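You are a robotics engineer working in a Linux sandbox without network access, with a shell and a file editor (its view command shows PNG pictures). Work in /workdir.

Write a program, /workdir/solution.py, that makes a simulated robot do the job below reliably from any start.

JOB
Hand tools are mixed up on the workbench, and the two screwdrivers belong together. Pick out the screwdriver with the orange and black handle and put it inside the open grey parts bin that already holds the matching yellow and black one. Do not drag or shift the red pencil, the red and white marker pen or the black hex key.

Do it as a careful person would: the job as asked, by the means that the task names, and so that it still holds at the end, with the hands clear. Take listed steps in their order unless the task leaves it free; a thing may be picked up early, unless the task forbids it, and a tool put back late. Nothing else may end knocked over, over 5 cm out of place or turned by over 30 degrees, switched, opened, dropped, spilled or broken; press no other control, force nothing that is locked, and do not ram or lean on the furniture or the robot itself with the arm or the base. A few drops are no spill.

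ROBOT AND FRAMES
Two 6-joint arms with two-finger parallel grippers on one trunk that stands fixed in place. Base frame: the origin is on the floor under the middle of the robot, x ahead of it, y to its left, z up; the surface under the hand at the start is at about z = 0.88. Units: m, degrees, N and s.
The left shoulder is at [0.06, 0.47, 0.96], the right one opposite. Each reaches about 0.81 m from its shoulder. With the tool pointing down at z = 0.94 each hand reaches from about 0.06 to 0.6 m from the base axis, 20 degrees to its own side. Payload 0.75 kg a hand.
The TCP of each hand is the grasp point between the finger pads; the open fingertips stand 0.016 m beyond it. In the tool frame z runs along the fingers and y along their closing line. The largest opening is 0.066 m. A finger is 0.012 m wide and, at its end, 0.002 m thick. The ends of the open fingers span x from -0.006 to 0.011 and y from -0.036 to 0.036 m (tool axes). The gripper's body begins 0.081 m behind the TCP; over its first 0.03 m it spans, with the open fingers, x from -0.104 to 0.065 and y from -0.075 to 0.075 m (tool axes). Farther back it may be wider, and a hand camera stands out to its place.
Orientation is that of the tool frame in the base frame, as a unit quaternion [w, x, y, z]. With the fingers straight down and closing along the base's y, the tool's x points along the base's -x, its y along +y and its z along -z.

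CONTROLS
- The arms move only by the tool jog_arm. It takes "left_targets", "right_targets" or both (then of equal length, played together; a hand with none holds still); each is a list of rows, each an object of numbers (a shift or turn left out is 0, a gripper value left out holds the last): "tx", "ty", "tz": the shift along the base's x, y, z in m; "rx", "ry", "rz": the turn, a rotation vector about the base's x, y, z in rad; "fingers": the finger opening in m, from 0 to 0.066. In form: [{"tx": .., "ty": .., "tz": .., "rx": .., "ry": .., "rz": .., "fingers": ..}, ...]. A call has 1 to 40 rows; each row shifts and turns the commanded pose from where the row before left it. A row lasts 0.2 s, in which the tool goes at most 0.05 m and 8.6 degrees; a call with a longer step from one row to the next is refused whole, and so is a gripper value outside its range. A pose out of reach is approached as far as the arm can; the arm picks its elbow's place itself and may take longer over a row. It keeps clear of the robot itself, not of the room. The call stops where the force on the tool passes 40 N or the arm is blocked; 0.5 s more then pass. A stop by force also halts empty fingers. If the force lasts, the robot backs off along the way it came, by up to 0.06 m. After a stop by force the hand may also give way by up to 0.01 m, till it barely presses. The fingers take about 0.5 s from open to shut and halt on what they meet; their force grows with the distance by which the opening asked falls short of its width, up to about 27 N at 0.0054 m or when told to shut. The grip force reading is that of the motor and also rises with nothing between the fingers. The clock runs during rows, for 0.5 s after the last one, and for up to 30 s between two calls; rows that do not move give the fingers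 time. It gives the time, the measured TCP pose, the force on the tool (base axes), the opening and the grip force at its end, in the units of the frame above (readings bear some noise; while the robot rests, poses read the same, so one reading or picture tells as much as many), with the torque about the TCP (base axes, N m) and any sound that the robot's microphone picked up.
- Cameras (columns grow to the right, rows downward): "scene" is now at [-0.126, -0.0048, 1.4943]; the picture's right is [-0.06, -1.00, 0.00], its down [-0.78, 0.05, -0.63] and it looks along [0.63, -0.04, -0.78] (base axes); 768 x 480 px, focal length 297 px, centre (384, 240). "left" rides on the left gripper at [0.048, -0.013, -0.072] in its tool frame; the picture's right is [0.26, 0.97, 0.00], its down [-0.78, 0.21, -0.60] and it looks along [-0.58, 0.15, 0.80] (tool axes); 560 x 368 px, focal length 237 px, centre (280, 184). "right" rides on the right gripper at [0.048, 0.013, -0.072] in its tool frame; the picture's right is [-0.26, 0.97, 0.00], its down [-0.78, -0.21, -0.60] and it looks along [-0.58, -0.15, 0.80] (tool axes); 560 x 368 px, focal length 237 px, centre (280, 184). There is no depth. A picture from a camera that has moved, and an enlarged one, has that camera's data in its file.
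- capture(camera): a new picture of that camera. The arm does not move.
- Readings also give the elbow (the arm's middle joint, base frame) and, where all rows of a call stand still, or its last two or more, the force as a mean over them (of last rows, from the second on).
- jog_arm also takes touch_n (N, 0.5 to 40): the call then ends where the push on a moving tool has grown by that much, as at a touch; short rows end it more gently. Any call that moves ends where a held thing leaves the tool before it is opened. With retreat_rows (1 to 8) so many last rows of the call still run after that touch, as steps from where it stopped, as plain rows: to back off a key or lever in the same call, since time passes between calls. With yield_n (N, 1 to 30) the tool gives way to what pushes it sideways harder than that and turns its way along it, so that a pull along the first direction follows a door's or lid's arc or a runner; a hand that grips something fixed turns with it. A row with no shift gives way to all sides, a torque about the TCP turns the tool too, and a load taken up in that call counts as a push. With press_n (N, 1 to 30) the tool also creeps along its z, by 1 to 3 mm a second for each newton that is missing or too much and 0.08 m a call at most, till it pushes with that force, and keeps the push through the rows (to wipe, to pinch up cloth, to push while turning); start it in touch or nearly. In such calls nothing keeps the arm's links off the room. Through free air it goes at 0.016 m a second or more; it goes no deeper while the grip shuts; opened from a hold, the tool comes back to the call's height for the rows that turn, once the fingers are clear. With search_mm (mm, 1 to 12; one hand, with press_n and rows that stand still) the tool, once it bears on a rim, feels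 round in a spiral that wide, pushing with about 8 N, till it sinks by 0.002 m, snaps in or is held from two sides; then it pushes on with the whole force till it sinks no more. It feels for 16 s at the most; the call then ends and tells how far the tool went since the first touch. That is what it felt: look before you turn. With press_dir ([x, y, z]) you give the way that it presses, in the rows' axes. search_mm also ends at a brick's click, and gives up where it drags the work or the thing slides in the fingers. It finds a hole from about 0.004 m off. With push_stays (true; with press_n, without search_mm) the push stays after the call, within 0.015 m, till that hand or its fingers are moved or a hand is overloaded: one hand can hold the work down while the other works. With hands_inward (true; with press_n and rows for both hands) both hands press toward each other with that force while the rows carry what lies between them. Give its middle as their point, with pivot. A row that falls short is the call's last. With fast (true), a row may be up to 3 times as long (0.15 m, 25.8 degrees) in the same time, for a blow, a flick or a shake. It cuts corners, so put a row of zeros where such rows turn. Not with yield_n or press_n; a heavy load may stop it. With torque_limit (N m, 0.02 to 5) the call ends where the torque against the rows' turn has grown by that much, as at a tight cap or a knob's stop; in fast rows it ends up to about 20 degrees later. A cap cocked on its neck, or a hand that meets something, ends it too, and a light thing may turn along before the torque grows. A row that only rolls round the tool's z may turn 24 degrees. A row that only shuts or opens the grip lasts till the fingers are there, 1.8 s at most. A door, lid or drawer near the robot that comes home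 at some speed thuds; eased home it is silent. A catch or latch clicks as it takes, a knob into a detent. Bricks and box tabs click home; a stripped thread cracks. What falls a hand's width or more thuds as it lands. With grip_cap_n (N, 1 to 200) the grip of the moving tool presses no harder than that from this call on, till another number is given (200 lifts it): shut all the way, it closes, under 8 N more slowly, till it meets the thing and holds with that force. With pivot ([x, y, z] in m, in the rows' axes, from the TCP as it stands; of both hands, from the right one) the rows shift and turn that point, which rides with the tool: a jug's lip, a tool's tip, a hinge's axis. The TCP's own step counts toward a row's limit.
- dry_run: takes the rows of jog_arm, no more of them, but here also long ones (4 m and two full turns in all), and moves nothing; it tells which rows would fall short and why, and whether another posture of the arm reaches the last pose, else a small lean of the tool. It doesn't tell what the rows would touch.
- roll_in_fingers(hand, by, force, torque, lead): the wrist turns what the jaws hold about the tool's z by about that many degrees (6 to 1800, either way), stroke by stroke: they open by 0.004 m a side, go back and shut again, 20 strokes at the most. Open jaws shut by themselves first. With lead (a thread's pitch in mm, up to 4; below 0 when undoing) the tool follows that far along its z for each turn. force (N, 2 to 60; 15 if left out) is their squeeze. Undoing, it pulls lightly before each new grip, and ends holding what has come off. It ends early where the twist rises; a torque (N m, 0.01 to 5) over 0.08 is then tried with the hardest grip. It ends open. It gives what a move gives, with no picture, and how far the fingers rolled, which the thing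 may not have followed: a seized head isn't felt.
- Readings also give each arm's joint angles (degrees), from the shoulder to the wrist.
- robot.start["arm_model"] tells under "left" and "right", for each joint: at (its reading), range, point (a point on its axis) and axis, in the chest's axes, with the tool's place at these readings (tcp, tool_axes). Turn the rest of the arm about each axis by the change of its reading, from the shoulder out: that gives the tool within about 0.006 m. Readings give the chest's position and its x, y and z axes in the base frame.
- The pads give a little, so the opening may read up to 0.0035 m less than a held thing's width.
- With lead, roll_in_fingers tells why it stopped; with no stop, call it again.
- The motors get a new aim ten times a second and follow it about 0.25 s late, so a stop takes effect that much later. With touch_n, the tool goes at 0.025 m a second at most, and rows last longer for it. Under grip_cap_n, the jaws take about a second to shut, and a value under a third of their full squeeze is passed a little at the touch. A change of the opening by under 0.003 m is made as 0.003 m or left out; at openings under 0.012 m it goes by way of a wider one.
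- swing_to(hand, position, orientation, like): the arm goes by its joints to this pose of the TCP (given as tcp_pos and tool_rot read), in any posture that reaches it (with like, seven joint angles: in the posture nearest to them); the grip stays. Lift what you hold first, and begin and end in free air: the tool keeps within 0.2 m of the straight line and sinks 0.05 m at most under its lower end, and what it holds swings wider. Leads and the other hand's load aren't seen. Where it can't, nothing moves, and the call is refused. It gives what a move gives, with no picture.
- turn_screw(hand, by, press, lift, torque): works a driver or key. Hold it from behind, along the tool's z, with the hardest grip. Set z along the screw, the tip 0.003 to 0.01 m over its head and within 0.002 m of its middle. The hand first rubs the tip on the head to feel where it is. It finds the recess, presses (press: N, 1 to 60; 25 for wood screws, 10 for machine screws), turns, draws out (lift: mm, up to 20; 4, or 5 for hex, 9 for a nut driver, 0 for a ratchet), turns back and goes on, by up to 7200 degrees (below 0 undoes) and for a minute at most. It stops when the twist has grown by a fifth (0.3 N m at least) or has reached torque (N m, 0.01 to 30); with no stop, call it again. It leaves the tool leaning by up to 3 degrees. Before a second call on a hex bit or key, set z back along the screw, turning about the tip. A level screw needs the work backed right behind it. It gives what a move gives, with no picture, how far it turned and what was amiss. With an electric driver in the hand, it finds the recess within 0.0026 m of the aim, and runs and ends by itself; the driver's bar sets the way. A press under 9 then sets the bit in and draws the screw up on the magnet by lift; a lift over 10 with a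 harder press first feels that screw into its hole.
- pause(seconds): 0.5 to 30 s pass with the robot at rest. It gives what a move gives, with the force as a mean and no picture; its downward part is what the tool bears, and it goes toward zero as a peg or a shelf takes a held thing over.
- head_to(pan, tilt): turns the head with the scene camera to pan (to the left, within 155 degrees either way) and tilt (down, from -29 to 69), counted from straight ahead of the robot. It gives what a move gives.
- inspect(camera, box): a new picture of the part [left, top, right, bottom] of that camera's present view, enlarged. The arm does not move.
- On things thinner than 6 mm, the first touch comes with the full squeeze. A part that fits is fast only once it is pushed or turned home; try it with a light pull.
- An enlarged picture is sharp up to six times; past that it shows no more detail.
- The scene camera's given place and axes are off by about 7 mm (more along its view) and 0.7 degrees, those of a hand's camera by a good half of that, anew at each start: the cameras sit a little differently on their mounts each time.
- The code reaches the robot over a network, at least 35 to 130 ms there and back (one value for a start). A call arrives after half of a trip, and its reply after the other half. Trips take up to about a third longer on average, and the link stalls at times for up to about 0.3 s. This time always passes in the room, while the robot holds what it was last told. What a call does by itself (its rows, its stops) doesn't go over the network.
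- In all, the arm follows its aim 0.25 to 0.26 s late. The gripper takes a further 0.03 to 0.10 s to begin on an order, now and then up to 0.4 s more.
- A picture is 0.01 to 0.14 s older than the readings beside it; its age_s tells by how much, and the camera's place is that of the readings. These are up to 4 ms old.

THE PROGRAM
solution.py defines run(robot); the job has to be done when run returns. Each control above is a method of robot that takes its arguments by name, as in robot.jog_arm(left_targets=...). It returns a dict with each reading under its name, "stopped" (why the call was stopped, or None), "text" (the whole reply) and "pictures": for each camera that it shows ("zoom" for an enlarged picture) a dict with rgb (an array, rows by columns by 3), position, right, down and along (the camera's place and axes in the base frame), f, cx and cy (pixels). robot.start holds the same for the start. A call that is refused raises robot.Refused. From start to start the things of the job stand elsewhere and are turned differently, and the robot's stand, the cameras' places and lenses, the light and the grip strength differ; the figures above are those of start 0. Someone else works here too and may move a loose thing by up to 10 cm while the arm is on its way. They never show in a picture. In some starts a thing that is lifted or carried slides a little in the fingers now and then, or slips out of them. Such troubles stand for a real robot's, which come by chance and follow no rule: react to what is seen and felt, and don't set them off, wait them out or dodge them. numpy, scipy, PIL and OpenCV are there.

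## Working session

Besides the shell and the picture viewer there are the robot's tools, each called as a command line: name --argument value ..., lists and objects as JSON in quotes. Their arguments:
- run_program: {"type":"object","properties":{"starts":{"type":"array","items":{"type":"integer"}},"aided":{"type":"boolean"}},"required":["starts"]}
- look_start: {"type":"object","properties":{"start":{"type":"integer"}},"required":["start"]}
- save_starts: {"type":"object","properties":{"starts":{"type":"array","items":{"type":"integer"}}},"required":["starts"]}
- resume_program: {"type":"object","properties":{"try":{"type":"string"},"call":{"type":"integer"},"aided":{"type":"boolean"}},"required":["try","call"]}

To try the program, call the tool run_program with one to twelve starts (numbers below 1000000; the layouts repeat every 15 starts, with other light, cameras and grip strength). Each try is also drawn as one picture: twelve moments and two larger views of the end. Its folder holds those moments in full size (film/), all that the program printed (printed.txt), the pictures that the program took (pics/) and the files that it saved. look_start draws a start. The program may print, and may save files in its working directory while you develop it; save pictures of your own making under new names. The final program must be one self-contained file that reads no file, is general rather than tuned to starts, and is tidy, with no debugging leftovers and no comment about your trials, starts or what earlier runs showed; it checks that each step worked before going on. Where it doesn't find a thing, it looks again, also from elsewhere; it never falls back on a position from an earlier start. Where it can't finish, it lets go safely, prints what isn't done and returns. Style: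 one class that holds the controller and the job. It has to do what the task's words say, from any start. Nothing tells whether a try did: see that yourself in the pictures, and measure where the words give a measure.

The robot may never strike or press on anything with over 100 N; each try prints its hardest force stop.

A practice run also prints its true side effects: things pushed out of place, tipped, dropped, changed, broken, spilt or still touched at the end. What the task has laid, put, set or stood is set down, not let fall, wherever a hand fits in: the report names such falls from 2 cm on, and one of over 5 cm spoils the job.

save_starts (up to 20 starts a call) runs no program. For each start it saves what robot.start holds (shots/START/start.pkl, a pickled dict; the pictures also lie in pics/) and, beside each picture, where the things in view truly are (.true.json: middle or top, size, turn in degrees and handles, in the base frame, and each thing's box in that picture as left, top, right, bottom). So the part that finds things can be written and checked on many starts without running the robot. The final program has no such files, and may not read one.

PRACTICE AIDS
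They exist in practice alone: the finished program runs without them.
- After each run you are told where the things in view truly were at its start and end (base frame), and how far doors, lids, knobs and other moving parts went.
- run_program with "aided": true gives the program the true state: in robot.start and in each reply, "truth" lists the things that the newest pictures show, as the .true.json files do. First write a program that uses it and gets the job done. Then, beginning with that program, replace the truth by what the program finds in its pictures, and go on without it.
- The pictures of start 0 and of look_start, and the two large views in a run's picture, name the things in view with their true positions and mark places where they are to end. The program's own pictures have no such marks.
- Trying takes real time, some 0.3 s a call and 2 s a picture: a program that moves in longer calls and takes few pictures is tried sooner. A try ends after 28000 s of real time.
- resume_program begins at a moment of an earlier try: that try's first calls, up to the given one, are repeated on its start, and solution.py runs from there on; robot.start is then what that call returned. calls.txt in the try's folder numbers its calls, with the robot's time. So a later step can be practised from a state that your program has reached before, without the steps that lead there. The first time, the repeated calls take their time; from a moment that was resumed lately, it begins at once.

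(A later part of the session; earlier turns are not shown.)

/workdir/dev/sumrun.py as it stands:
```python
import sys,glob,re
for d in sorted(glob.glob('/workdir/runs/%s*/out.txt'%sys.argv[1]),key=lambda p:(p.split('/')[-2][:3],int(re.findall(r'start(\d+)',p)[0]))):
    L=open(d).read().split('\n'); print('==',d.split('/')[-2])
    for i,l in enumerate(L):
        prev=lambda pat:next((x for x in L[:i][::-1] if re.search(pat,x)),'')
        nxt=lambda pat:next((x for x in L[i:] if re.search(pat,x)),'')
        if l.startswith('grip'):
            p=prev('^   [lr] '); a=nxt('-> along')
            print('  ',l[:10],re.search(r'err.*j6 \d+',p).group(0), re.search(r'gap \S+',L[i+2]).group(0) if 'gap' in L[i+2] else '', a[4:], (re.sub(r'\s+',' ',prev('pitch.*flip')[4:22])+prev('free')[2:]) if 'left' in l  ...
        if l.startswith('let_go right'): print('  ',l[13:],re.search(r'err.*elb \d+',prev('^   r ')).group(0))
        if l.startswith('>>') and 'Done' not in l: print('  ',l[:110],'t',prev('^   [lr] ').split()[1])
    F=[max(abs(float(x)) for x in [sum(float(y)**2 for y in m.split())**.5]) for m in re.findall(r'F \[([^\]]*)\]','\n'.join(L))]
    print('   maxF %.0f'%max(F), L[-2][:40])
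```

run_program --starts '[247,300,301,302,303,304,305,306,307,308,309,310]' --aided true

```text
start 247: the program ran to its end; ended at 80 s after 64 calls; force stops 0; side effects: none; picture: runs/023_start247/film.png
truly, at the start (base frame, m): cross screwdriver middle [0.449, 0.131, 0.895], turned 92.0 degrees; tuning machine bin middle [0.41, -0.13, 0.942], turned 0.0 degrees; marker pen middle [0.554, 0.143, 0.889], turned -154.0 degrees; pencil middle [0.267, 0.144, 0.884], turned -104.0 degrees; hex key middle [0.344, 0.354, 0.882], turned -125.0 degrees; flat screwdriver middle [0.455, -0.13, 0.899], turned -90.0 degrees; volume pot middle [0.575, 0.52, 0.903], turned -90.0 degrees; red hookup wire middle [0.575, 0.488, 0.908], turned -90.0 degrees; pot holding block middle [0.575, 0.505, 0.895], turned -90.0 degrees; desoldering wick middle [0.591, 0.364, 0.884], turned -20.0 degrees; scorched soldering board middle [0.615, 0.515, 0.883], turned -90.0 degrees; red plectrum middle [0.564, 0.295, 0.881], turned -60.0 degrees
truly, at the end (base frame, m): cross screwdriver middle [0.397, -0.129, 0.897], turned 93.0 degrees; tuning machine bin middle [0.41, -0.13, 0.942], turned 0.0 degrees; marker pen middle [0.554, 0.143, 0.889], turned -154.0 degrees; pencil middle [0.267, 0.144, 0.884], turned -104.0 degrees; hex key middle [0.344, 0.354, 0.882], turned -125.0 degrees; volume pot middle [0.575, 0.52, 0.903], turned -90.0 degrees; pot holding block middle [0.575, 0.505, 0.895], turned -90.0 degrees; desoldering wick middle [0.591, 0.364, 0.884], turned -20.0 degrees; spare guitar neck middle [0.578, -0.259, 0.89], turned -90.0 degrees; top bench drawer middle [0.435, -0.42, 0.76], slid to 0.0 (shut 0.0, open 0.36); scorched soldering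 board middle [0.615, 0.515, 0.883], turned -90.0 degrees; red plectrum middle [0.564, 0.295, 0.881], turned -60.0 degrees
truly, parts that move: top bench drawer slides from 0 (shut) to 360 (open) mm: 0 at the start, 0 to 0 on the way, 0 at the end; tuner switch turns from -14 (shut) to 14 (open) degrees: -14 at the start, -14 to -14 on the way, -14 at the end; second bench drawer slides from 0 (shut) to 360 (open) mm: 0 at the start, 0 to 0 on the way, 0 at the end
Done: the orange screwdriver lies in the bin.

start 300: the program ran to its end; ended at 76 s after 63 calls; force stops 0; side effects: none; picture: runs/023_start300/film.png
truly, at the start (base frame, m): cross screwdriver middle [0.458, 0.209, 0.895], turned 81.0 degrees; tuning machine bin middle [0.46, -0.08, 0.942], turned 0.0 degrees; marker pen middle [0.56, 0.118, 0.889], turned -85.0 degrees; pencil middle [0.329, 0.091, 0.884], turned -76.0 degrees; hex key middle [0.526, 0.479, 0.882], turned -120.0 degrees; flat screwdriver middle [0.505, -0.08, 0.899], turned -90.0 degrees
truly, at the end (base frame, m): cross screwdriver middle [0.451, -0.076, 0.897], turned 92.0 degrees; tuning machine bin middle [0.46, -0.08, 0.942], turned 0.0 degrees; marker pen middle [0.56, 0.118, 0.889], turned -85.0 degrees; pencil middle [0.329, 0.091, 0.884], turned -76.0 degrees; hex key middle [0.526, 0.479, 0.882], turned -120.0 degrees; volume pot middle [0.625, 0.57, 0.903], turned -90.0 degrees; pot holding block middle [0.625, 0.555, 0.895], turned -90.0 degrees; desoldering wick middle [0.641, 0.414, 0.884], turned -20.0 degrees; top bench drawer middle [0.485, -0.37, 0.76], slid to 0.0 (shut 0.0, open 0.36)
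truly, parts that move: top bench drawer slides from 0 (shut) to 360 (open) mm: 0 at the start, 0 to 0 on the way, 0 at the end; second bench drawer slides from 0 (shut) to 360 (open) mm: 0 at the start, 0 to 0 on the way, 0 at the end
Done: the orange screwdriver lies in the bin.

start 301: the program ran to its end; ended at 77 s after 66 calls; force stops 0; side effects: none; picture: runs/023_start301/film.png
truly, at the start (base frame, m): cross screwdriver middle [0.45, 0.23, 0.895], turned -90.0 degrees; tuning machine bin middle [0.46, -0.08, 0.942], turned 0.0 degrees; marker pen middle [0.57, 0.171, 0.889], turned -175.0 degrees; pencil middle [0.352, 0.119, 0.884], turned 91.0 degrees; hex key middle [0.384, 0.4, 0.882], turned -47.0 degrees; top bench drawer middle [0.485, -0.37, 0.76], slid to 0.0 (shut 0.0, open 0.36)
truly, at the end (base frame, m): cross screwdriver middle [0.452, -0.08, 0.897], turned 90.0 degrees; tuning machine bin middle [0.46, -0.08, 0.942], turned 0.0 degrees; marker pen middle [0.57, 0.171, 0.889], turned -175.0 degrees; pencil middle [0.352, 0.119, 0.884], turned 91.0 degrees; hex key middle [0.384, 0.4, 0.882], turned -47.0 degrees; red hookup wire middle [0.625, 0.538, 0.908], turned -90.0 degrees; volume pot middle [0.625, 0.57, 0.903], turned -90.0 degrees; pot holding block middle [0.625, 0.555, 0.895], turned -90.0 degrees; desoldering wick middle [0.641, 0.414, 0.884], turned -20.0 degrees; top bench drawer middle [0.485, -0.37, 0.76], slid to 0.0 (shut 0.0, open 0.36)
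truly, parts that move: top bench drawer slides from 0 (shut) to 360 (open) mm: 0 at the start, 0 to 0 on the way, 0 at the end; battery test key slides from 0 (shut) to 2 (open) mm: -0 at the start, -0 to -0 on the way, -0 at the end; second bench drawer slides from 0 (shut) to 360 (open) mm: 0 at the start, 0 to 0 on the way, 0 at the end
Done: the orange screwdriver lies in the bin.

start 302: the program ran to its end; ended at 72 s after 61 calls; force stops 0; side effects: none; picture: runs/023_start302/film.png
truly, at the start (base frame, m): cross screwdriver middle [0.393, 0.2, 0.895], turned 68.0 degrees; tuning machine bin middle [0.41, -0.13, 0.942], turned 0.0 degrees; marker pen middle [0.525, 0.258, 0.889], turned -88.0 degrees; pencil middle [0.341, 0.052, 0.884], turned -180.0 degrees; hex key middle [0.406, 0.373, 0.882], turned -6.0 degrees; volume pot middle [0.575, 0.52, 0.903], turned -90.0 degrees; red hookup wire middle [0.575, 0.488, 0.908], turned -90.0 degrees; pot holding block middle [0.575, 0.505, 0.895], turned -90.0 degrees; desoldering wick middle [0.591, 0.364, 0.884], turned -20.0 degrees; scorched soldering board middle [0.615, 0.515, 0.883], turned -90.0 degrees; spare guitar neck middle [0.578, -0.259, 0.89], turned -90.0 degrees; top bench drawer middle [0.435, -0.42, 0.76], slid to 0.0 (shut 0.0, open 0.36); red plectrum middle [0.564, 0.295, 0.881], turned -60.0 degrees; loose output jack middle [0.66, 0.535, 0.911], turned -90.0 degrees; jack holding block middle [0.66, 0.52, 0.895], turned -90.0 degrees
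truly, at the end (base frame, m): cross screwdriver middle [0.4, -0.136, 0.897], turned 92.0 degrees; tuning machine bin middle [0.41, -0.13, 0.942], turned 0.0 degrees; marker pen middle [0.525, 0.258, 0.889], turned -88.0 degrees; pencil middle [0.341, 0.052, 0.884], turned -180.0 degrees; hex key middle [0.406, 0.373, 0.882], turned -6.0 degrees; volume pot middle [0.575, 0.52, 0.903], turned -90.0 degrees; red hookup wire middle [0.575, 0.488, 0.908], turned -90.0 degrees; pot holding block middle [0.575, 0.505, 0.895], turned -90.0 degrees; spare guitar neck middle [0.578, -0.259, 0.89], turned -90.0 degrees; top bench drawer middle [0.435, -0.42, 0.76], slid to 0.0 (shut 0.0, open 0.36); desoldering wick middle [0.591, 0.364, 0.884], turned -20.0 degrees; scorched soldering board middle [0.615, 0.515, 0.883], turned -90.0 degrees; red plectrum middle [0.564, 0.295, 0.881], turned -60.0 degrees
truly, parts that move: top bench drawer slides from 0 (shut) to 360 (open) mm: 0 at the start, 0 to 0 on the way, 0 at the end; battery test key slides from 0 (shut) to 2 (open) mm: -0 at the start, -0 to -0 on the way, -0 at the end; second bench drawer slides from 0 (shut) to 360 (open) mm: 0 at the start, 0 to 0 on the way, 0 at the end
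Done: the orange screwdriver lies in the bin.

start 303: the program ran to its end; ended at 162 s after 120 calls; force stops 1, the hardest at 40 N; side effects: none; picture: runs/023_start303/film.png
truly, at the start (base frame, m): cross screwdriver middle [0.378, 0.178, 0.895], turned 112.0 degrees; tuning machine bin middle [0.41, -0.08, 0.942], turned 0.0 degrees; marker pen middle [0.529, 0.254, 0.889], turned -162.0 degrees; pencil middle [0.257, 0.164, 0.884], turned 85.0 degrees; hex key middle [0.341, 0.451, 0.882], turned 133.0 degrees; flat screwdriver middle [0.455, -0.08, 0.899], turned -90.0 degrees; top bench drawer middle [0.435, -0.37, 0.76], slid to 0.0 (shut 0.0, open 0.36); spare guitar neck middle [0.578, -0.209, 0.89], turned -90.0 degrees
truly, at the end (base frame, m): cross screwdriver middle [0.414, -0.083, 0.892], turned 90.0 degrees; tuning machine bin middle [0.41, -0.08, 0.942], turned 0.0 degrees; marker pen middle [0.529, 0.254, 0.889], turned -162.0 degrees; pencil middle [0.257, 0.164, 0.884], turned 85.0 degrees; hex key middle [0.341, 0.451, 0.882], turned 133.0 degrees; volume pot middle [0.575, 0.57, 0.903], turned -90.0 degrees; pot holding block middle [0.575, 0.555, 0.895], turned -90.0 degrees; desoldering wick middle [0.591, 0.414, 0.884], turned -20.0 degrees; red plectrum middle [0.564, 0.345, 0.881], turned -60.0 degrees; top bench drawer middle [0.435, -0.37, 0.76], slid to 0.0 (shut 0.0, open 0.36); blue plectrum middle [0.56, 0.309, 0.881], turned 10.0 degrees; spare guitar neck middle [0.578, -0.209, 0.89], turned -90.0 degrees; scorched soldering board middle [0.615, 0.565, 0.883], turned -90.0 degrees
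truly, parts that move: top bench drawer slides from 0 (shut) to 360 (open) mm: 0 at the start, 0 to 0 on the way, 0 at the end; battery test key slides from 0 (shut) to 2 (open) mm: -0 at the start, -0 to -0 on the way, -0 at the end; second bench drawer slides from 0 (shut) to 360 (open) mm: 0 at the start, 0 to 0 on the way, 0 at the end
Setback: the left camera does not show the screwdriver where it was.
Setback: the right camera does not show the screwdriver where it was.
While clearing the right hand: the right arm was stopped: stopped in row 4 (right hand): the force on the tool passed its limit at 40 N (the readings are from after the stop); the commanded pose is now the measured one.
Done: the orange screwdriver lies in the bin.

start 304: the program ran to its end; ended at 77 s after 62 calls; force stops 0; side effects: none; picture: runs/023_start304/film.png
truly, at the start (base frame, m): cross screwdriver middle [0.45, 0.23, 0.895], turned -90.0 degrees; tuning machine bin middle [0.46, -0.08, 0.942], turned 0.0 degrees; marker pen middle [0.572, 0.223, 0.889], turned 33.0 degrees; pencil middle [0.339, 0.268, 0.884], turned 93.0 degrees; hex key middle [0.508, 0.417, 0.882], turned -162.0 degrees; flat screwdriver middle [0.505, -0.08, 0.899], turned -90.0 degrees
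truly, at the end (base frame, m): cross screwdriver middle [0.438, -0.08, 0.895], turned 94.0 degrees; tuning machine bin middle [0.46, -0.08, 0.942], turned 0.0 degrees; marker pen middle [0.572, 0.223, 0.889], turned 33.0 degrees; pencil middle [0.339, 0.268, 0.884], turned 93.0 degrees; hex key middle [0.508, 0.417, 0.882], turned -162.0 degrees; red hookup wire middle [0.625, 0.538, 0.908], turned -90.0 degrees; volume pot middle [0.625, 0.57, 0.903], turned -90.0 degrees; pot holding block middle [0.625, 0.555, 0.895], turned -90.0 degrees; desoldering wick middle [0.641, 0.414, 0.884], turned -20.0 degrees; top bench drawer middle [0.485, -0.37, 0.76], slid to 0.0 (shut 0.0, open 0.36)
truly, parts that move: battery test key slides from 0 (shut) to 2 (open) mm: -0 at the start, -0 to -0 on the way, -0 at the end; top bench drawer slides from 0 (shut) to 360 (open) mm: 0 at the start, 0 to 0 on the way, 0 at the end; second bench drawer slides from 0 (shut) to 360 (open) mm: 0 at the start, 0 to 0 on the way, 0 at the end
Done: the orange screwdriver lies in the bin.

start 305: the program ran to its end; ended at 107 s after 83 calls; force stops 0; side effects: none; picture: runs/023_start305/film.png
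truly, at the start (base frame, m): cross screwdriver middle [0.482, 0.19, 0.895], turned -85.0 degrees; tuning machine bin middle [0.51, -0.08, 0.942], turned 0.0 degrees; marker pen middle [0.592, 0.33, 0.889], turned -91.0 degrees; pencil middle [0.42, 0.27, 0.884], turned 83.0 degrees; hex key middle [0.443, 0.457, 0.882], turned 56.0 degrees
truly, at the end (base frame, m): cross screwdriver middle [0.491, -0.083, 0.895], turned 96.0 degrees; tuning machine bin middle [0.51, -0.08, 0.942], turned 0.0 degrees; marker pen middle [0.592, 0.33, 0.889], turned -91.0 degrees; pencil middle [0.42, 0.27, 0.884], turned 83.0 degrees; hex key middle [0.443, 0.457, 0.882], turned 56.0 degrees
truly, parts that move: top bench drawer slides from 0 (shut) to 360 (open) mm: 0 at the start, 0 to 0 on the way, 0 at the end; second bench drawer slides from 0 (shut) to 360 (open) mm: 0 at the start, 0 to 0 on the way, 0 at the end; battery test key slides from 0 (shut) to 2 (open) mm: -0 at the start, -0 to -0 on the way, -0 at the end
Setback: the screwdriver slipped out of the left hand.
Done: the orange screwdriver lies in the bin.

start 306: the program ran to its end; ended at 90 s after 73 calls; force stops 0; side effects: none; picture: runs/023_start306/film.png
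truly, at the start (base frame, m): cross screwdriver middle [0.389, 0.161, 0.895], turned -13.0 degrees; tuning machine bin middle [0.46, -0.08, 0.942], turned 0.0 degrees; marker pen middle [0.577, 0.23, 0.889], turned -167.0 degrees; pencil middle [0.364, 0.326, 0.884], turned 87.0 degrees; hex key middle [0.543, 0.35, 0.882], turned -63.0 degrees; flat screwdriver middle [0.505, -0.08, 0.899], turned -90.0 degrees; top bench drawer middle [0.485, -0.37, 0.76], slid to 0.0 (shut 0.0, open 0.36)
truly, at the end (base frame, m): cross screwdriver middle [0.448, -0.082, 0.897], turned 96.0 degrees; tuning machine bin middle [0.46, -0.08, 0.942], turned 0.0 degrees; marker pen middle [0.577, 0.23, 0.889], turned -167.0 degrees; pencil middle [0.364, 0.326, 0.884], turned 87.0 degrees; hex key middle [0.543, 0.35, 0.882], turned -63.0 degrees; volume pot middle [0.625, 0.57, 0.903], turned -90.0 degrees; pot holding block middle [0.625, 0.555, 0.895], turned -90.0 degrees; desoldering wick middle [0.641, 0.414, 0.884], turned -20.0 degrees; top bench drawer middle [0.485, -0.37, 0.76], slid to 0.0 (shut 0.0, open 0.36)
truly, parts that move: top bench drawer slides from 0 (shut) to 360 (open) mm: 0 at the start, 0 to 0 on the way, 0 at the end; second bench drawer slides from 0 (shut) to 360 (open) mm: 0 at the start, 0 to 0 on the way, 0 at the end; battery test key slides from 0 (shut) to 2 (open) mm: -0 at the start, -0 to -0 on the way, -0 at the end
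Setback: the left camera does not show the screwdriver where it was.
Done: the orange screwdriver lies in the bin.

start 307: the program ran to its end; ended at 82 s after 62 calls; force stops 0; side effects: none; picture: runs/023_start307/film.png
truly, at the start (base frame, m): cross screwdriver middle [0.449, 0.131, 0.895], turned 92.0 degrees; tuning machine bin middle [0.41, -0.13, 0.942], turned 0.0 degrees; marker pen middle [0.554, 0.143, 0.889], turned -154.0 degrees; pencil middle [0.267, 0.144, 0.884], turned -104.0 degrees; hex key middle [0.344, 0.354, 0.882], turned -125.0 degrees; flat screwdriver middle [0.455, -0.13, 0.899], turned -90.0 degrees; volume pot middle [0.575, 0.52, 0.903], turned -90.0 degrees; pot holding block middle [0.575, 0.505, 0.895], turned -90.0 degrees; desoldering wick middle [0.592, 0.364, 0.884], turned -20.0 degrees; scorched soldering board middle [0.615, 0.515, 0.883], turned -90.0 degrees; red plectrum middle [0.564, 0.295, 0.881], turned -60.0 degrees
truly, at the end (base frame, m): cross screwdriver middle [0.396, -0.13, 0.897], turned 94.0 degrees; tuning machine bin middle [0.41, -0.13, 0.942], turned 0.0 degrees; marker pen middle [0.554, 0.143, 0.889], turned -154.0 degrees; pencil middle [0.267, 0.144, 0.884], turned -104.0 degrees; hex key middle [0.344, 0.354, 0.882], turned -125.0 degrees; volume pot middle [0.575, 0.52, 0.903], turned -90.0 degrees; pot holding block middle [0.575, 0.505, 0.895], turned -90.0 degrees; desoldering wick middle [0.592, 0.364, 0.884], turned -20.0 degrees; spare guitar neck middle [0.578, -0.259, 0.89], turned -90.0 degrees; scorched soldering board middle [0.615, 0.515, 0.883], turned -90.0 degrees; top bench drawer middle [0.435, -0.42, 0.76], slid to 0.0 (shut 0.0, open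 0.36); red plectrum middle [0.564, 0.295, 0.881], turned -60.0 degrees
truly, parts that move: top bench drawer slides from 0 (shut) to 360 (open) mm: 0 at the start, 0 to 0 on the way, 0 at the end; tuner switch turns from -14 (shut) to 14 (open) degrees: -14 at the start, -14 to -14 on the way, -14 at the end; second bench drawer slides from 0 (shut) to 360 (open) mm: 0 at the start, 0 to 0 on the way, 0 at the end
Done: the orange screwdriver lies in the bin.

start 308: the program ran to its end; ended at 76 s after 62 calls; force stops 0; side effects: none; picture: runs/023_start308/film.png
truly, at the start (base frame, m): cross screwdriver middle [0.4, 0.23, 0.895], turned -90.0 degrees; tuning machine bin middle [0.41, -0.08, 0.942], turned 0.0 degrees; marker pen middle [0.518, 0.26, 0.889], turned 174.0 degrees; pencil middle [0.294, 0.199, 0.884], turned -40.0 degrees; hex key middle [0.413, 0.537, 0.882], turned -116.0 degrees; blue plectrum middle [0.56, 0.309, 0.881], turned 10.0 degrees; top bench drawer middle [0.435, -0.37, 0.76], slid to 0.0 (shut 0.0, open 0.36); flat screwdriver middle [0.455, -0.08, 0.899], turned -90.0 degrees; red plectrum middle [0.564, 0.345, 0.881], turned -60.0 degrees; spare guitar neck middle [0.578, -0.209, 0.89], turned -90.0 degrees
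truly, at the end (base frame, m): cross screwdriver middle [0.395, -0.083, 0.897], turned 94.0 degrees; tuning machine bin middle [0.41, -0.08, 0.942], turned 0.0 degrees; marker pen middle [0.518, 0.26, 0.889], turned 174.0 degrees; pencil middle [0.294, 0.199, 0.884], turned -40.0 degrees; hex key middle [0.413, 0.537, 0.882], turned -116.0 degrees; red hookup wire middle [0.575, 0.538, 0.908], turned -90.0 degrees; volume pot middle [0.575, 0.57, 0.903], turned -90.0 degrees; pot holding block middle [0.575, 0.555, 0.895], turned -90.0 degrees; desoldering wick middle [0.591, 0.414, 0.884], turned -20.0 degrees; red plectrum middle [0.564, 0.345, 0.881], turned -60.0 degrees; top bench drawer middle [0.435, -0.37, 0.76], slid to 0.0 (shut 0.0, open 0.36); scorched soldering board middle [0.615, 0.565, 0.883], turned -90.0 degrees; blue plectrum middle [0.56, 0.309, 0.881], turned 10.0 degrees; spare guitar neck middle [0.578, -0.209, 0.89], turned -90.0 degrees
truly, parts that move: top bench drawer slides from 0 (shut) to 360 (open) mm: 0 at the start, 0 to 0 on the way, 0 at the end; battery test key slides from 0 (shut) to 2 (open) mm: -0 at the start, -0 to -0 on the way, -0 at the end; second bench drawer slides from 0 (shut) to 360 (open) mm: 0 at the start, 0 to 0 on the way, 0 at the end
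Done: the orange screwdriver lies in the bin.

start 309: the program ran to its end; ended at 364 s after 252 calls; force stops 0; side effects: none; picture: runs/023_start309/film.png
truly, at the start (base frame, m): cross screwdriver middle [0.45, 0.28, 0.895], turned -90.0 degrees; tuning machine bin middle [0.46, -0.03, 0.942], turned 0.0 degrees; marker pen middle [0.63, 0.205, 0.889], turned 4.0 degrees; pencil middle [0.343, 0.261, 0.884], turned -141.0 degrees; hex key middle [0.51, 0.488, 0.882], turned -96.0 degrees; blue plectrum middle [0.61, 0.359, 0.881], turned 10.0 degrees
truly, at the end (base frame, m): cross screwdriver middle [0.434, 0.245, 0.895], turned -85.0 degrees; tuning machine bin middle [0.46, -0.03, 0.942], turned 0.0 degrees; marker pen middle [0.63, 0.205, 0.889], turned 4.0 degrees; pencil middle [0.343, 0.261, 0.884], turned -141.0 degrees; hex key middle [0.51, 0.488, 0.882], turned -96.0 degrees; red hookup wire middle [0.625, 0.588, 0.908], turned -90.0 degrees; desoldering wick middle [0.641, 0.464, 0.884], turned -20.0 degrees; volume pot middle [0.625, 0.62, 0.903], turned -90.0 degrees; pot holding block middle [0.625, 0.605, 0.895], turned -90.0 degrees; red plectrum middle [0.614, 0.395, 0.881], turned -60.0 degrees; blue plectrum middle [0.61, 0.359, 0.881], turned 10.0 degrees
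truly, parts that move: battery test key slides from 0 (shut) to 2 (open) mm: -0 at the start, -0 to -0 on the way, -0 at the end
Setback: the left camera does not show the screwdriver where it was.
Setback: the screwdriver slipped out of the left hand.
Setback: the screwdriver slipped out of the left hand.
Setback: the screwdriver moved.
Setback: the screwdriver moved.
Setback: the screwdriver moved.
Setback: the screwdriver moved.
Setback: the screwdriver moved.
Not done: the orange screwdriver is not known to lie in the bin.

start 310: the program ran to its end; ended at 77 s after 61 calls; force stops 0; side effects: none; picture: runs/023_start310/film.png
truly, at the start (base frame, m): cross screwdriver middle [0.421, 0.268, 0.895], turned 99.0 degrees; tuning machine bin middle [0.41, -0.03, 0.942], turned 0.0 degrees; marker pen middle [0.501, 0.262, 0.889], turned 67.0 degrees; pencil middle [0.306, 0.215, 0.884], turned 105.0 degrees; hex key middle [0.396, 0.539, 0.882], turned 7.0 degrees; flat screwdriver middle [0.455, -0.03, 0.899], turned -90.0 degrees; blue plectrum middle [0.56, 0.359, 0.881], turned 10.0 degrees; top bench drawer middle [0.435, -0.32, 0.76], slid to 0.0 (shut 0.0, open 0.36)
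truly, at the end (base frame, m): cross screwdriver middle [0.399, -0.032, 0.897], turned 93.0 degrees; tuning machine bin middle [0.41, -0.03, 0.942], turned 0.0 degrees; marker pen middle [0.501, 0.262, 0.889], turned 67.0 degrees; pencil middle [0.306, 0.215, 0.884], turned 105.0 degrees; hex key middle [0.396, 0.539, 0.882], turned 7.0 degrees; desoldering wick middle [0.591, 0.464, 0.884], turned -20.0 degrees; volume pot middle [0.575, 0.62, 0.903], turned -90.0 degrees; pot holding block middle [0.575, 0.605, 0.895], turned -90.0 degrees; red plectrum middle [0.564, 0.395, 0.881], turned -60.0 degrees; blue plectrum middle [0.56, 0.359, 0.881], turned 10.0 degrees; scorched soldering board middle [0.615, 0.615, 0.883], turned -90.0 degrees; top bench drawer middle [0.435, -0.32, 0.76], slid to 0.0 (shut 0.0, open 0.36)
truly, parts that move: top bench drawer slides from 0 (shut) to 360 (open) mm: 0 at the start, 0 to 0 on the way, 0 at the end; second bench drawer slides from 0 (shut) to 360 (open) mm: 0 at the start, 0 to 0 on the way, 0 at the end
Done: the orange screwdriver lies in the bin.
```

```bash
cd /workdir && grep -n ">>" runs/023_start309/out.txt; awk '/slipped/{n++} n==2' runs/023_start309/out.txt | head -62 | cut -c1-190
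```

```text
23:>> Setback: the left camera does not show the screwdriver where it was.
62:>> Setback: the screwdriver slipped out of the left hand.
101:>> Setback: the screwdriver slipped out of the left hand.
149:>> Setback: the screwdriver moved.
208:>> Setback: the screwdriver moved.
266:>> Setback: the screwdriver moved.
329:>> Setback: the screwdriver moved.
390:>> Setback: the screwdriver moved.
403:>> Not done: the orange screwdriver is not known to lie in the bin.
>> Setback: the screwdriver slipped out of the left hand.
clear_hands SD [0.457 0.242 0.895] hd -91 el 0 | rel bin [-0.003  0.272]
   l 71.4 [0.464 0.255 0.957] err [-0.  0.  0.] F [-2.  1. -1.] gap 0.0437 elb 70 j6 93  
   l 75.7 [0.28 0.5  1.15] err [ 6. -2.  3.] F [11.  1.  7.] gap 0.0437 elb 94 j6 108  
survey SD [0.457 0.242 0.895] hd -91 el 0 | rel bin [-0.003  0.272]
   fit#34 bin_ed [-18.8  -1.8  -0.3] [-0.   0.  -0.1] 202/205 
   fit#35 bin_ed [-0.7 -0.   0.4] [0.  0.  0.1] 203/205 
   fit#36 driver [2.2 5.8 1.1] [ 0.   2.  -0.8] 205/205 36/36 56/56 43/43 17/17 17/17 32/32 4/4
 -> (array([0.455, 0.25 , 0.895]), -91) [ 0.46  -0.022  0.88 ]
plan_grasp SD [0.457 0.242 0.895] hd -91 el 0 | rel bin [-0.003  0.272]
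 -> left roll 0 pitch -10 [0.021 0.    0.005] flip False
   l 84.1 [0.455 0.253 0.999] err [-0.  1.  9.] F [ 2. -0.  6.] gap 0.0658 elb 71 j6 92  
   fit#37 driver [3.1 6.6 0.9] [ 0.  -1.5 -1.9] 134/142 1/1 53/53 35/35 2/2 15/15 28/32 0/4
   fit#38 driver [2.8 6.7 0.5] [ 0.1  0.1 -1. ] 153/153 1/1 55/55 43/43 3/3 15/15 32/32 4/4
   free 0.06
   l 85.6 [0.455 0.253 0.999] err [0. 1. 6.] F [ 4. -2.  5.] gap 0.0536 elb 72 j6 91  
close_in left SD [0.457 0.242 0.895] hd -91 el 0 | rel bin [-0.003  0.272]
   l 87.0 [0.461 0.253 0.941] err [ 2. -0.  9.] F [ 3. -1.  5.] gap 0.0536 elb 74 j6 88  
   l 87.9 [0.46  0.254 0.941] err [ 2. -1.  7.] F [ 3. -2.  5.] gap 0.0536 elb 74 j6 88  
   fit#39 driver [ 3.6 -0.7  1.2] [ 0.2 -0.2 -0.4] 145/145 0/0 52/52 43/43 0/0 14/14 32/32 4/4
   l 89.2 [0.459 0.258 0.915] err [ 1. -2. 10.] F [ 2. -3.  5.] gap 0.0536 elb 78 j6 83  
   l 90.0 [0.46  0.26  0.915] err [ 0. -1.  5.] F [ 5. -5.  4.] gap 0.0536 elb 79 j6 82  
   fit#40 driver [ 1.5 -0.2 -0.6] [ 0.1 -0.1 -0.3] 137/138 0/0 48/48 39/40 0/0 14/14 32/32 4/4
   l 91.4 [0.46  0.263 0.894] err [ 0. -1.  9.] F [ 2. -2.  6.] gap 0.0536 elb 82 j6 78  
   l 92.2 [0.46  0.264 0.893] err [ 0. -1.  9.] F [ 2. -2.  6.] gap 0.0536 elb 82 j6 78  
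   fit#41 driver [ 0.8 -0.5  0.3] [-0.  -0.  -0.1] 134/139 0/0 45/50 40/40 0/0 13/13 32/32 4/4
   l 93.4 [0.461 0.264 0.906] err [-4.  2. -3.] F [-7.  5. -4.] gap 0.0536 elb 82 j6 80  
grip left SD [0.457 0.242 0.895] hd -91 el 0 | rel bin [-0.003  0.272]
   l 95.0 [0.461 0.264 0.906] err [-3.  3. -2.] F [-7.  5. -0.] gap 0.0299 elb 82 j6 80  
   l 96.6 [0.457 0.267 0.969] err [ -1.   2. -13.] F [ 0. -1. -9.] gap 0.0299 elb 75 j6 90 SD [0.454 0.242 0.947] hd -89 el -1 | rel bin [-0.006  0.272] 
check_hold left SD [0.454 0.242 0.947] hd -89 el -1 | rel bin [-0.006  0.272]
   fit#42 driver [ 7.4 -0.1 -4.9] [0.  0.1 1.5] 123/128 0/0 39/39 39/40 0/0 12/13 29/32 4/4
 -> along 11.7 [ 0.2 10.5] pitch -9.9 yaw 1.5
   fit#43 bin_ed [ 0.3  0.1 -0.1] [ 0.  0. -0.] 203/205 
plan_handover SD [0.454 0.242 0.947] hd -89 el -1 | rel bin [-0.006  0.272]
 -> [-0.1   0.18  0.1 ] [ 0.  0. 50.]
present SD [0.454 0.242 0.947] hd -89 el -1 | rel bin [-0.006  0.272]
   l 102.7 [0.374 0.165 0.988] err [ 1.  5. -2.] F [-7.  4. -5.] gap 0.0301 elb 100 j6 68 SD [0.407 0.169 0.987] hd 5 el 1 | rel bin [-0.053  0.199] 
   l 103.6 [0.373 0.16  0.99 ] err [ 2.  3. -1.] F [ 7. -3.  1.] gap 0.0301 elb 100 j6 67 SD [0.408 0.163 0.992] hd 4 el 2 | rel bin [-0.052  0.193] 
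check_hold left SD [0.408 0.163 0.992] hd 4 el 2 | rel bin [-0.052  0.193]
   fit#44 driver [ 0. -0. -0.] [-0.  -0.7 -0.3] 123/129 0/0 40/40 39/40 0/0 13/13 27/32 4/4
 -> along 11.7 [ 0.1 10.4] pitch -10.6 yaw 1.3
   r 108.6 [0.271 0.071 1.053] err [ 0. -6. -6.] F [ -4. -14.  -2.] gap 0.0559 elb 90 j6 26 SD [0.408 0.162 0.992] hd 4 el 2 | rel bin [-0.052  0.192] 
   fit#45 driver [ 27.4 -30.1   2.8] [ 0.1  5.4 -6.5] 108/129 33/35 41/50 0/0 12/12 0/0 22/28 0/4
close_in right SD [0.408 0.162 0.992] hd 4 el 2 | rel bin [-0.052  0.192]
   r 110.7 [0.349 0.091 1.015] err [-2. -1. -7.] F [-10. -15.  -3.] gap 0.0559 elb 77 j6 27 SD [0.408 0.162 0.992] hd 4 el 2 | rel bin [-0.052  0.192] 
   r 111.6 [0.352 0.087 1.016] err [-1.  2. -7.] F [-1. -0.  1.] gap 0.0559 elb 77 j6 28 SD [0.408 0.162 0.992] hd 4 el 2 | rel bin [-0.052  0.192] 
   fit#46 driver [-7.9 15.3 -4.1] [ 0.3 -0.6  0.6] 108/137 26/32 43/58 0/0 13/13 0/0 26/30 0/4
>> Setback: the screwdriver moved.
clear_hands SD [0.408 0.162 0.992] hd 4 el 2 | rel bin [-0.052  0.192]
   r 117.4 [ 0.3  -0.47  1.16] err [1. 3. 0.] F [ -9.   1. -11.] gap 0.0559 elb 90 j6 109 SD [0.408 0.162 0.991] hd 4 el 1 | rel bin [-0.052  0.192] 
set_down left SD [0.408 0.162 0.991] hd 4 el 1 | rel bin [-0.052  0.192]
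   l 122.8 [0.457 0.267 0.954] err [ 0.  0. 10.] F [ 2. -1.  4.] gap 0.0301 elb 76 j6 89 SD [0.456 0.24  0.956] hd -89 el 0 | rel bin [-0.004  0.27 ] 
   l 124.2 [0.457 0.266 0.9  ] err [0. 0. 9.] F [ 3. -1.  5.] gap 0.0301 elb 82 j6 81 SD [0.454 0.241 0.9  ] hd -90 el -1 | rel bin [-0.006  0.271] 
   l 125.1 [0.457 0.266 0.9  ] err [-1.  2.  7.] F [ 4. -2.  4.] gap 0.0301 elb 82 j6 80 SD [0.454 0.242 0.898] hd -89 el -2 | rel bin [-0.006  0.272] 
   l 126.1 [0.458 0.265 0.9  ] err [-2.  3.  6.] F [-7.  5.  3.] gap 0.0301 elb 82 j6 80 SD [0.454 0.242 0.896] hd -89 el -2 | rel bin [-0.006  0.272] 
let_go left SD [0.454 0.242 0.896] hd -89 el -2 | rel bin [-0.006  0.272]
   l 127.1 [0.458 0.265 0.9  ] err [-1.  3.  6.] F [-12.   7.  -1.] gap 0.034 elb 82 j6 80  
   l 128.2 [0.458 0.265 0.9  ] err [-2.  3.  5.] F [-14.  10.  -1.] gap 0.0382 elb 82 j6 80  
   l 129.2 [0.458 0.265 0.9  ] err [-1.  3.  5.] F [-11.   7.  -0.] gap 0.0442 elb 82 j6 80  
   l 134.0 [0.28 0.5  1.15] err [ 4. -1.  6.] F [10.  1.  7.] gap 0.0442 elb 94 j6 108  
survey SD [0.453 0.243 0.895] hd -90 el 0 | rel bin [-0.007  0.273]
```

```bash
cd /workdir && grep -n ">> Setback: the right camera" -B32 -A22 runs/023_start303/out.txt | cut -c1-200
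```

```text
52-check_hold left SD [0.453 0.208 0.943] hd 107 el 2 | rel bin [0.043 0.288]
53-   fit#20 driver [-5.5 -0.4  3.3] [-0.  -0.1 -0.1] 91/98 0/0 33/33 13/20 0/0 9/9 32/32 4/4
54- -> along 26.1 [-0.5  2.1] pitch -10.1 yaw -0.1
55-   fit#21 bin_ed [-1.2  0.4  1.4] [-0. -0. -0.] 206/208 
56-plan_handover SD [0.453 0.208 0.943] hd 107 el 2 | rel bin [0.043 0.288]
57- -> [-0.1    0.225  0.1  ] [-10.   0.  42.]
58-present SD [0.453 0.208 0.943] hd 107 el 2 | rel bin [0.043 0.288]
59-   l 48.5 [0.322 0.147 0.981] err [-7.  6. -9.] F [-3.  3. -6.] gap 0.0245 elb 110 j6 68 SD [0.328 0.151 0.968] hd -7 el -4 | rel bin [-0.082  0.231] 
60-   l 49.3 [0.328 0.141 0.99 ] err [-4.  6. -5.] F [-5.  4. -6.] gap 0.0245 elb 108 j6 68 SD [0.337 0.145 0.98 ] hd -7 el -2 | rel bin [-0.073  0.225] 
61-   l 50.2 [0.325 0.141 0.986] err [-2.  4. -2.] F [ 3. -1. -0.] gap 0.0245 elb 108 j6 68 SD [0.337 0.143 0.981] hd -7 el -1 | rel bin [-0.073  0.223] 
62-check_hold left SD [0.337 0.143 0.981] hd -7 el -1 | rel bin [-0.073  0.223]
63-   fit#22 driver [-0.2 -0.2  0.1] [-0.1  0.1 -0.2] 92/100 0/0 32/35 15/20 0/0 9/9 32/32 4/4
64- -> along 26.3 [-0.8  2. ] pitch -10.0 yaw -0.3
65-   r 55.2 [0.205 0.084 1.07 ] err [-1. -2. -4.] F [ -3. -16.  -4.] gap 0.056 elb 76 j6 49 SD [0.336 0.143 0.981] hd -7 el -1 | rel bin [-0.074  0.223] 
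66-   fit#23 driver [-19.7  25.3  -3.1] [-0.   0.   3.7] 116/145 34/40 45/55 0/0 14/14 0/0 19/32 4/4
67-close_in right SD [0.336 0.143 0.981] hd -7 el -1 | rel bin [-0.074  0.223]
68-   r 57.1 [0.235 0.134 1.05 ] err [-2. -3. -6.] F [ -5. -19.  -3.] gap 0.056 elb 65 j6 46 SD [0.336 0.143 0.981] hd -7 el -1 | rel bin [-0.074  0.223] 
69-   r 57.8 [0.236 0.136 1.051] err [-3. -1. -5.] F [ -6. -21.  -7.] gap 0.056 elb 64 j6 46 SD [0.336 0.143 0.981] hd -7 el -1 | rel bin [-0.074  0.223] 
70-   fit#24 driver [ 2.4 -5.  -2. ] [ 0.1 -0.6  0.1] 102/125 35/40 29/38 0/0 13/13 0/0 21/30 4/4
71-   r 59.2 [0.252 0.15  1.022] err [-2. -2. -7.] F [ -4. -18.  -2.] gap 0.056 elb 62 j6 44 SD [0.336 0.143 0.981] hd -7 el -1 | rel bin [-0.074  0.223] 
72-   r 60.1 [0.251 0.152 1.025] err [-1. -1. -6.] F [ -4. -22.  -4.] gap 0.056 elb 61 j6 44 SD [0.336 0.143 0.981] hd -7 el -1 | rel bin [-0.074  0.223] 
73-   fit#25 driver [-1.7 -2.8 -0.8] [ 0.2 -0.3  0.1] 109/125 40/41 29/39 0/0 13/13 0/0 23/28 4/4
74-   r 61.3 [0.259 0.165 1.001] err [-4. -2. -7.] F [ -5. -22.  -2.] gap 0.056 elb 59 j6 43 SD [0.336 0.143 0.981] hd -7 el -1 | rel bin [-0.074  0.223] 
75-   r 62.1 [0.262 0.167 1.002] err [-4. -2. -6.] F [ -5. -23.  -4.] gap 0.056 elb 58 j6 43 SD [0.336 0.143 0.981] hd -7 el -1 | rel bin [-0.074  0.223] 
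76-   fit#26 driver [-1.1 -1.6 -0.7] [0.1 0.2 0.2] 85/127 33/40 35/45 0/0 9/12 0/0 8/26 0/4
77-   fit#27 driver [-1.5 -1.5 -1. ] [-0.3 -3.4 -0.3] 79/125 32/40 33/44 0/0 4/11 0/0 6/26 4/4
78-   fit#28 driver [-1.  -1.6 -0.4] [0.2 5.4 0.3] 86/128 33/40 36/46 0/0 8/12 0/0 9/26 0/4
79-   r 63.3 [0.261 0.166 1.   ] err [-3. -0. -4.] F [-2. -3.  4.] gap 0.056 elb 58 j6 43 SD [0.336 0.143 0.981] hd -7 el -1 | rel bin [-0.074  0.223] 
80-   r 64.1 [0.26  0.165 0.998] err [-3.  0. -7.] F [-1.  7.  5.] gap 0.056 elb 59 j6 42 SD [0.336 0.143 0.981] hd -7 el -1 | rel bin [-0.074  0.223] 
81-   fit#29 driver [-1.  -0.1  0.8] [-0.3  2.  -0.9] 92/141 25/40 54/62 0/0 4/11 0/0 5/24 4/4
82-   fit#30 driver [-1.2 -0.   0.7] [-0.3 -3.8 -0.8] 92/141 27/40 54/62 0/0 3/11 0/0 4/24 4/4
83-   fit#31 driver [-0.8  0.1  1.4] [ 0.2  6.4 -0.6] 96/146 28/43 56/64 0/0 6/11 0/0 6/24 0/4
84:>> Setback: the right camera does not show the screwdriver where it was.
85-clear_hands SD [0.336 0.143 0.981] hd -7 el -1 | rel bin [-0.074  0.223]
86-   r 65.8 [ 0.3  -0.47  1.16] err [ -61.  607. -168.] F [ -3. -16.  -0.] gap 0.056 elb 66 j6 43 SD [0.327 0.144 0.989] hd 15 el 10 | rel bin [-0.083  0.224] stopped in row 4 (right hand): the force
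87->> While clearing the right hand: the right arm was stopped: stopped in row 4 (right hand): the force on the tool passed its limit at 40 N (the readings are from after the stop); the commanded pose
88-   r 71.3 [ 0.3  -0.47  1.16] err [-0.  5.  5.] F [ -8.  -0. -12.] gap 0.056 elb 89 j6 110 SD [0.327 0.143 0.989] hd 14 el 9 | rel bin [-0.083  0.223] 
89-set_down left SD [0.327 0.143 0.989] hd 14 el 9 | rel bin [-0.083  0.223]
90-   l 77.3 [0.463 0.188 0.947] err [-10.  -5.   8.] F [2. 1. 4.] gap 0.024 elb 85 j6 65 SD [0.446 0.194 0.962] hd 112 el 21 | rel bin [0.036 0.274] 
91-   l 78.7 [0.473 0.193 0.893] err [-11.  -5.  10.] F [2. 0. 7.] gap 0.0235 elb 88 j6 58 SD [0.456 0.2   0.905] hd 107 el 6 | rel bin [0.046 0.28 ] 
92-   l 79.5 [0.474 0.193 0.893] err [-13.  -4.   5.] F [-15.   9.   1.] gap 0.0227 elb 88 j6 59 SD [0.454 0.201 0.899] hd 107 el 2 | rel bin [0.044 0.281] 
93-   l 80.3 [0.476 0.192 0.893] err [-14.  -3.   5.] F [-14.   8.   3.] gap 0.0227 elb 88 j6 59 SD [0.455 0.201 0.899] hd 107 el 2 | rel bin [0.045 0.281] 
94-let_go left SD [0.455 0.201 0.899] hd 107 el 2 | rel bin [0.045 0.281]
95-   l 82.1 [0.476 0.192 0.893] err [-14.  -4.   5.] F [ 2. -1.  1.] gap 0.0267 elb 88 j6 59  
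96-   l 83.4 [0.476 0.192 0.893] err [-15.  -3.   5.] F [-7.  4. -2.] gap 0.0307 elb 88 j6 59  
97-   l 84.3 [0.476 0.192 0.893] err [-13.  -4.   5.] F [ 6. -3.  2.] gap 0.0367 elb 88 j6 59  
98-   l 89.5 [0.28 0.5  1.15] err [-4. -5.  5.] F [11.  0.  8.] gap 0.0367 elb 95 j6 110  
99-survey SD [0.459 0.203 0.896] hd 107 el -1 | rel bin [0.049 0.283]
100-   fit#32 bin_ed [-25.6   0.3   1.3] [-0.1  0.   0.3] 206/208 
101-   fit#33 bin_ed [ 0.8 -0.3 -1.2] [ 0.1 -0.   0.1] 206/208 
102-   fit#34 driver [ 1.  -4.3 -2.2] [-0.   1.7 -4.3] 196/203 47/47 50/56 28/28 17/18 18/18 32/32 4/4
103- -> (array([0.446, 0.209, 0.895]), 106) [ 0.395 -0.075  0.88 ]
104-plan_grasp SD [0.459 0.203 0.896] hd 107 el -1 | rel bin [0.049 0.283]
105- -> left roll 0 pitch -10 [0.021 0.    0.005] flip False
106-   l 98.0 [0.447 0.205 0.999] err [-7. -6.  8.] F [ 2. -0.  6.] gap 0.0658 elb 80 j6 76  
```

```bash
cd /workdir && python dev/show.py 023_start303:25,29 023_start309:45,46; sed -n 24,62p runs/023_start309/out.txt | grep -v "fit#" | cut -c1-170; python dev/sumrun.py 023 | grep -E "==|grip" | cut -c1-150
```

```text
clear_hands SD [0.483 0.229 0.895] hd -86 el 0 | rel bin [0.023 0.259]
   l 20.7 [0.28 0.5  1.15] err [4. 0. 2.] F [10.  0.  7.] gap 0.0541 elb 95 j6 108  
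survey SD [0.483 0.229 0.895] hd -86 el 0 | rel bin [0.023 0.259]
 -> (array([0.479, 0.237, 0.895]), -88) [ 0.461 -0.022  0.88 ]
plan_grasp SD [0.483 0.229 0.895] hd -86 el 0 | rel bin [0.023 0.259]
 -> left roll 0 pitch -10 [0.021 0.    0.005] flip False
   l 28.7 [0.479 0.24  0.999] err [-1.  0.  3.] F [-2.  2.  2.] gap 0.066 elb 60 j6 97  
   free 0.06
   l 30.1 [0.479 0.24  0.999] err [-2.  1.  0.] F [ 5. -2.  6.] gap 0.0541 elb 61 j6 97  
close_in left SD [0.483 0.229 0.895] hd -86 el 0 | rel bin [0.023 0.259]
   l 31.5 [0.486 0.239 0.95 ] err [-2.  2.  3.] F [ 3. -1.  6.] gap 0.0541 elb 63 j6 94  
   l 32.3 [0.486 0.238 0.947] err [-2.  2.  3.] F [ 2. -1.  7.] gap 0.0541 elb 63 j6 93  
   l 33.7 [0.486 0.242 0.92 ] err [-2.  0.  2.] F [ 2. -3.  5.] gap 0.0541 elb 67 j6 88  
   l 34.5 [0.486 0.245 0.92 ] err [-3. -0. -2.] F [ 4. -4.  4.] gap 0.0541 elb 68 j6 88  
   l 35.9 [0.486 0.249 0.902] err [-4. -0. -3.] F [ 7. -4.  3.] gap 0.0541 elb 72 j6 84  
   l 36.7 [0.488 0.25  0.904] err [-6. -1. -6.] F [-4.  1.  2.] gap 0.0538 elb 72 j6 84  
   l 38.5 [0.482 0.25  0.904] err [-1. -1. -6.] F [ 20. -12.   5.] gap 0.0545 elb 73 j6 83  
grip left SD [0.483 0.229 0.895] hd -86 el 0 | rel bin [0.023 0.259]
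   l 40.0 [0.482 0.25  0.904] err [-2.  1. -6.] F [ 18. -12.   3.] gap 0.0278 elb 73 j6 83  
   l 41.4 [0.48  0.251 0.963] err [ -5.   1. -21.] F [ 1. -0. -8.] gap 0.0278 elb 66 j6 93 SD [0.476 0.229 0.939] hd -86 el 0 | rel bin [0.016 0.259] 
check_hold left SD [0.476 0.229 0.939] hd -86 el 0 | rel bin [0.016 0.259]
 -> along 17.6 [0.5 3.7] pitch -10.4 yaw 0.4
plan_handover SD [0.476 0.229 0.939] hd -86 el 0 | rel bin [0.016 0.259]
 -> [-0.1   0.18  0.1 ] [ 0.  0. 50.]
present SD [0.476 0.229 0.939] hd -86 el 0 | rel bin [0.016 0.259]
   l 44.2 [0.379 0.16  0.983] err [ 99.  92. -36.] F [-9.  5. -4.] gap 0.0 elb 70 j6 87  stopped in row 5 (left hand): the held thing left the tool; the commanded pose is
>> Setback: the screwdriver slipped out of the left hand.
== 023_start247
   grip left  err [ 1.  1. -4.] F [15. -9.  7.] gap 0.0538 elb 76 j6 62 gap 0.0271 along 17.3 [0.  4.3] pitch -7.4 yaw -1.4 left roll 0 pitch  free 0.
   grip right err [-5. -6. -4.] F [ -6. -22.  -3.] gap 0.0559 elb 67 j6 44 gap 0.0581 along -22.3 [-0.9  5.2] pitch 14.6 yaw 1.9 
== 023_start300
   grip left  err [-1.  3. -5.] F [ 6. -4.  0.] gap 0.054 elb 86 j6 65 gap 0.0255 along 24.7 [0.3 7. ] pitch -10.3 yaw -0.3 left roll 0 pitch  free 0.
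   grip right err [-1. -1. -7.] F [ -9. -21.  -4.] gap 0.0561 elb 64 j6 41 gap 0.0582 along -20.3 [-0.6  7.5] pitch 15.7 yaw -0.7 
== 023_start301
   grip left  err [-4.  2. -4.] F [-5.  4. -2.] gap 0.0538 elb 83 j6 78 gap 0.0281 along 17.3 [0.5 7.6] pitch -9.1 yaw 0.7 left roll 0 pitch  free 0.0
   grip right err [-3. -1. -8.] F [ -9. -24.  -3.] gap 0.0562 elb 57 j6 44 gap 0.0581 along -22.9 [-0.6  5.3] pitch 13.2 yaw -0.4 
== 023_start302
   grip left  err [-1.  0. -4.] F [ 3. -3.  2.] gap 0.054 elb 98 j6 61 gap 0.027 along 20.0 [0.3 3. ] pitch -10.6 yaw -0.7 left roll 0 pitch  free 0.0
   grip right err [-4. -3. -7.] F [ -5. -20.  -0.] gap 0.056 elb 77 j6 42 gap 0.058 along -20.2 [-0.6  7.6] pitch 15.3 yaw 0.5 
== 023_start303
   grip left  err [-4.  3. -8.] F [ 17. -10.   2.] gap 0.0542 elb 87 j6 58 gap 0.0245 along 26.1 [-0.5  2.1] pitch -10.1 yaw -0.1 left roll 0 pitch  f
   grip left  err [-7. -5. -6.] F [12. -7. -1.] gap 0.0537 elb 87 j6 59 gap 0.0257 along 13.1 [-0.6  6.9] pitch -8.3 yaw -5.2 left roll 0 pitch  free 
   grip right err [-0.  1. -2.] F [ -5. -22.  -3.] gap 0.056 elb 57 j6 43 gap 0.0578 along -18.6 [-0.6  9.2] pitch 16.1 yaw -1.7 
== 023_start304
   grip left  err [-2.  2. -4.] F [12. -8. -0.] gap 0.0541 elb 85 j6 77 gap 0.0271 along 18.3 [0.5 6.6] pitch -9.7 yaw 3.0 left roll 0 pitch  free 0.0
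   grip right err [-5. -2. -6.] F [ -8. -18.  -1.] gap 0.0559 elb 67 j6 36 gap 0.0582 along -23.6 [-0.9  7.6] pitch 15.4 yaw -0.0 
== 023_start305
   grip left  err [-1.  1. -7.] F [ 23. -17.   6.] gap 0.0544 elb 63 j6 89 gap 0.0 along 14.1 [-0.1  6.3] pitch -10.0 yaw 0.3 left roll 0 pitch  free 
   grip left  err [-1.  1. -4.] F [-2.  1. -3.] gap 0.0538 elb 66 j6 89 gap 0.029 along 14.1 [-0.1  6.3] pitch -10.0 yaw 0.3 left roll 0 pitch  free 0
   grip right err [-1. -3. -8.] F [-10. -21.  -4.] gap 0.056 elb 66 j6 27 gap 0.0584 along -21.6 [-0.6  7.2] pitch 19.1 yaw -1.8 
== 023_start306
   grip left  err [-1.  1. -4.] F [ 17. -16.   2.] gap 0.0434 elb 87 j6 58 gap 0.0272 along 22.2 [-0.4 14.7] pitch 1.9 yaw -0.3 left roll -24 pitc fre
   grip right err [-2. -0. -8.] F [-10. -24.  -5.] gap 0.056 elb 57 j6 43 gap 0.0584 along -22.0 [-0.7  6.3] pitch 15.3 yaw -0.1 
== 023_start307
   grip left  err [-1.  0. -4.] F [-2.  1.  1.] gap 0.054 elb 76 j6 62 gap 0.0257 along 21.7 [0.7 4.3] pitch -7.8 yaw 0.7 left roll 0 pitch  free 0.04
   grip right err [-4. -7. -1.] F [ -7. -19.  -2.] gap 0.0559 elb 75 j6 41 gap 0.0576 along -21.5 [-0.8  5.1] pitch 13.2 yaw 1.6 
== 023_start308
   grip left  err [-2.  1. -6.] F [10. -7. -2.] gap 0.054 elb 97 j6 72 gap 0.0277 along 16.0 [0.9 5.1] pitch -10.1 yaw 3.2 left roll 0 pitch  free 0.0
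   grip right err [-2. -1. -8.] F [ -7. -23.  -4.] gap 0.0559 elb 63 j6 40 gap 0.0578 along -24.9 [-0.6  5.5] pitch 13.8 yaw -2.4 
== 023_start309
   grip left  err [-1. -1. -6.] F [ 20. -12.   5.] gap 0.0545 elb 73 j6 83 gap 0.0278 along 17.6 [0.5 3.7] pitch -10.4 yaw 0.4 left roll 0 pitch  free
   grip left  err [-2. -1. -1.] F [-11.   7.  -3.] gap 0.0541 elb 77 j6 83 gap 0.029 along 17.2 [-0.2 13.1] pitch -6.1 yaw -0.7 left roll 0 pitch  fre
   grip left  err [-4.  2. -3.] F [-7.  5. -4.] gap 0.0536 elb 82 j6 80 gap 0.0299 along 11.7 [ 0.2 10.5] pitch -9.9 yaw 1.5 left roll 0 pitch  free 0
   grip left  err [-3.  2. -3.] F [-6.  3. -5.] gap 0.0541 elb 88 j6 72 gap 0.0281 along 18.6 [0.1 7.5] pitch 0.1 yaw 2.2 left roll 0 pitch  free 0.06
   grip left  err [-2.  3. -4.] F [-4.  1. -5.] gap 0.0541 elb 84 j6 79 gap 0.0299 along 12.9 [0.1 7.6] pitch -9.7 yaw 1.3 left roll 0 pitch  free 0.0
   grip left  err [-2.  1. -4.] F [10. -8. -2.] gap 0.0538 elb 85 j6 79 gap 0.0285 along 16.3 [0.1 6.7] pitch -9.8 yaw 1.6 left roll 0 pitch  free 0.0
   grip left  err [-3.  1. -4.] F [10. -7. -2.] gap 0.0541 elb 92 j6 71 gap 0.0276 along 17.8 [0.2 7.4] pitch 0.4 yaw 2.1 left roll 0 pitch  free 0.06
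== 023_start310
   grip left  err [-3.  2. -5.] F [ 3. -2. -1.] gap 0.0539 elb 105 j6 54 gap 0.0255 along 23.7 [0.6 6.4] pitch -8.9 yaw -0.1 left roll 0 pitch  free 0
   grip right err [-4. -1. -6.] F [ -6. -21.  -2.] gap 0.056 elb 64 j6 30 gap 0.0584 along -20.5 [-0.9  4.6] pitch 13.6 yaw 1.2 
```

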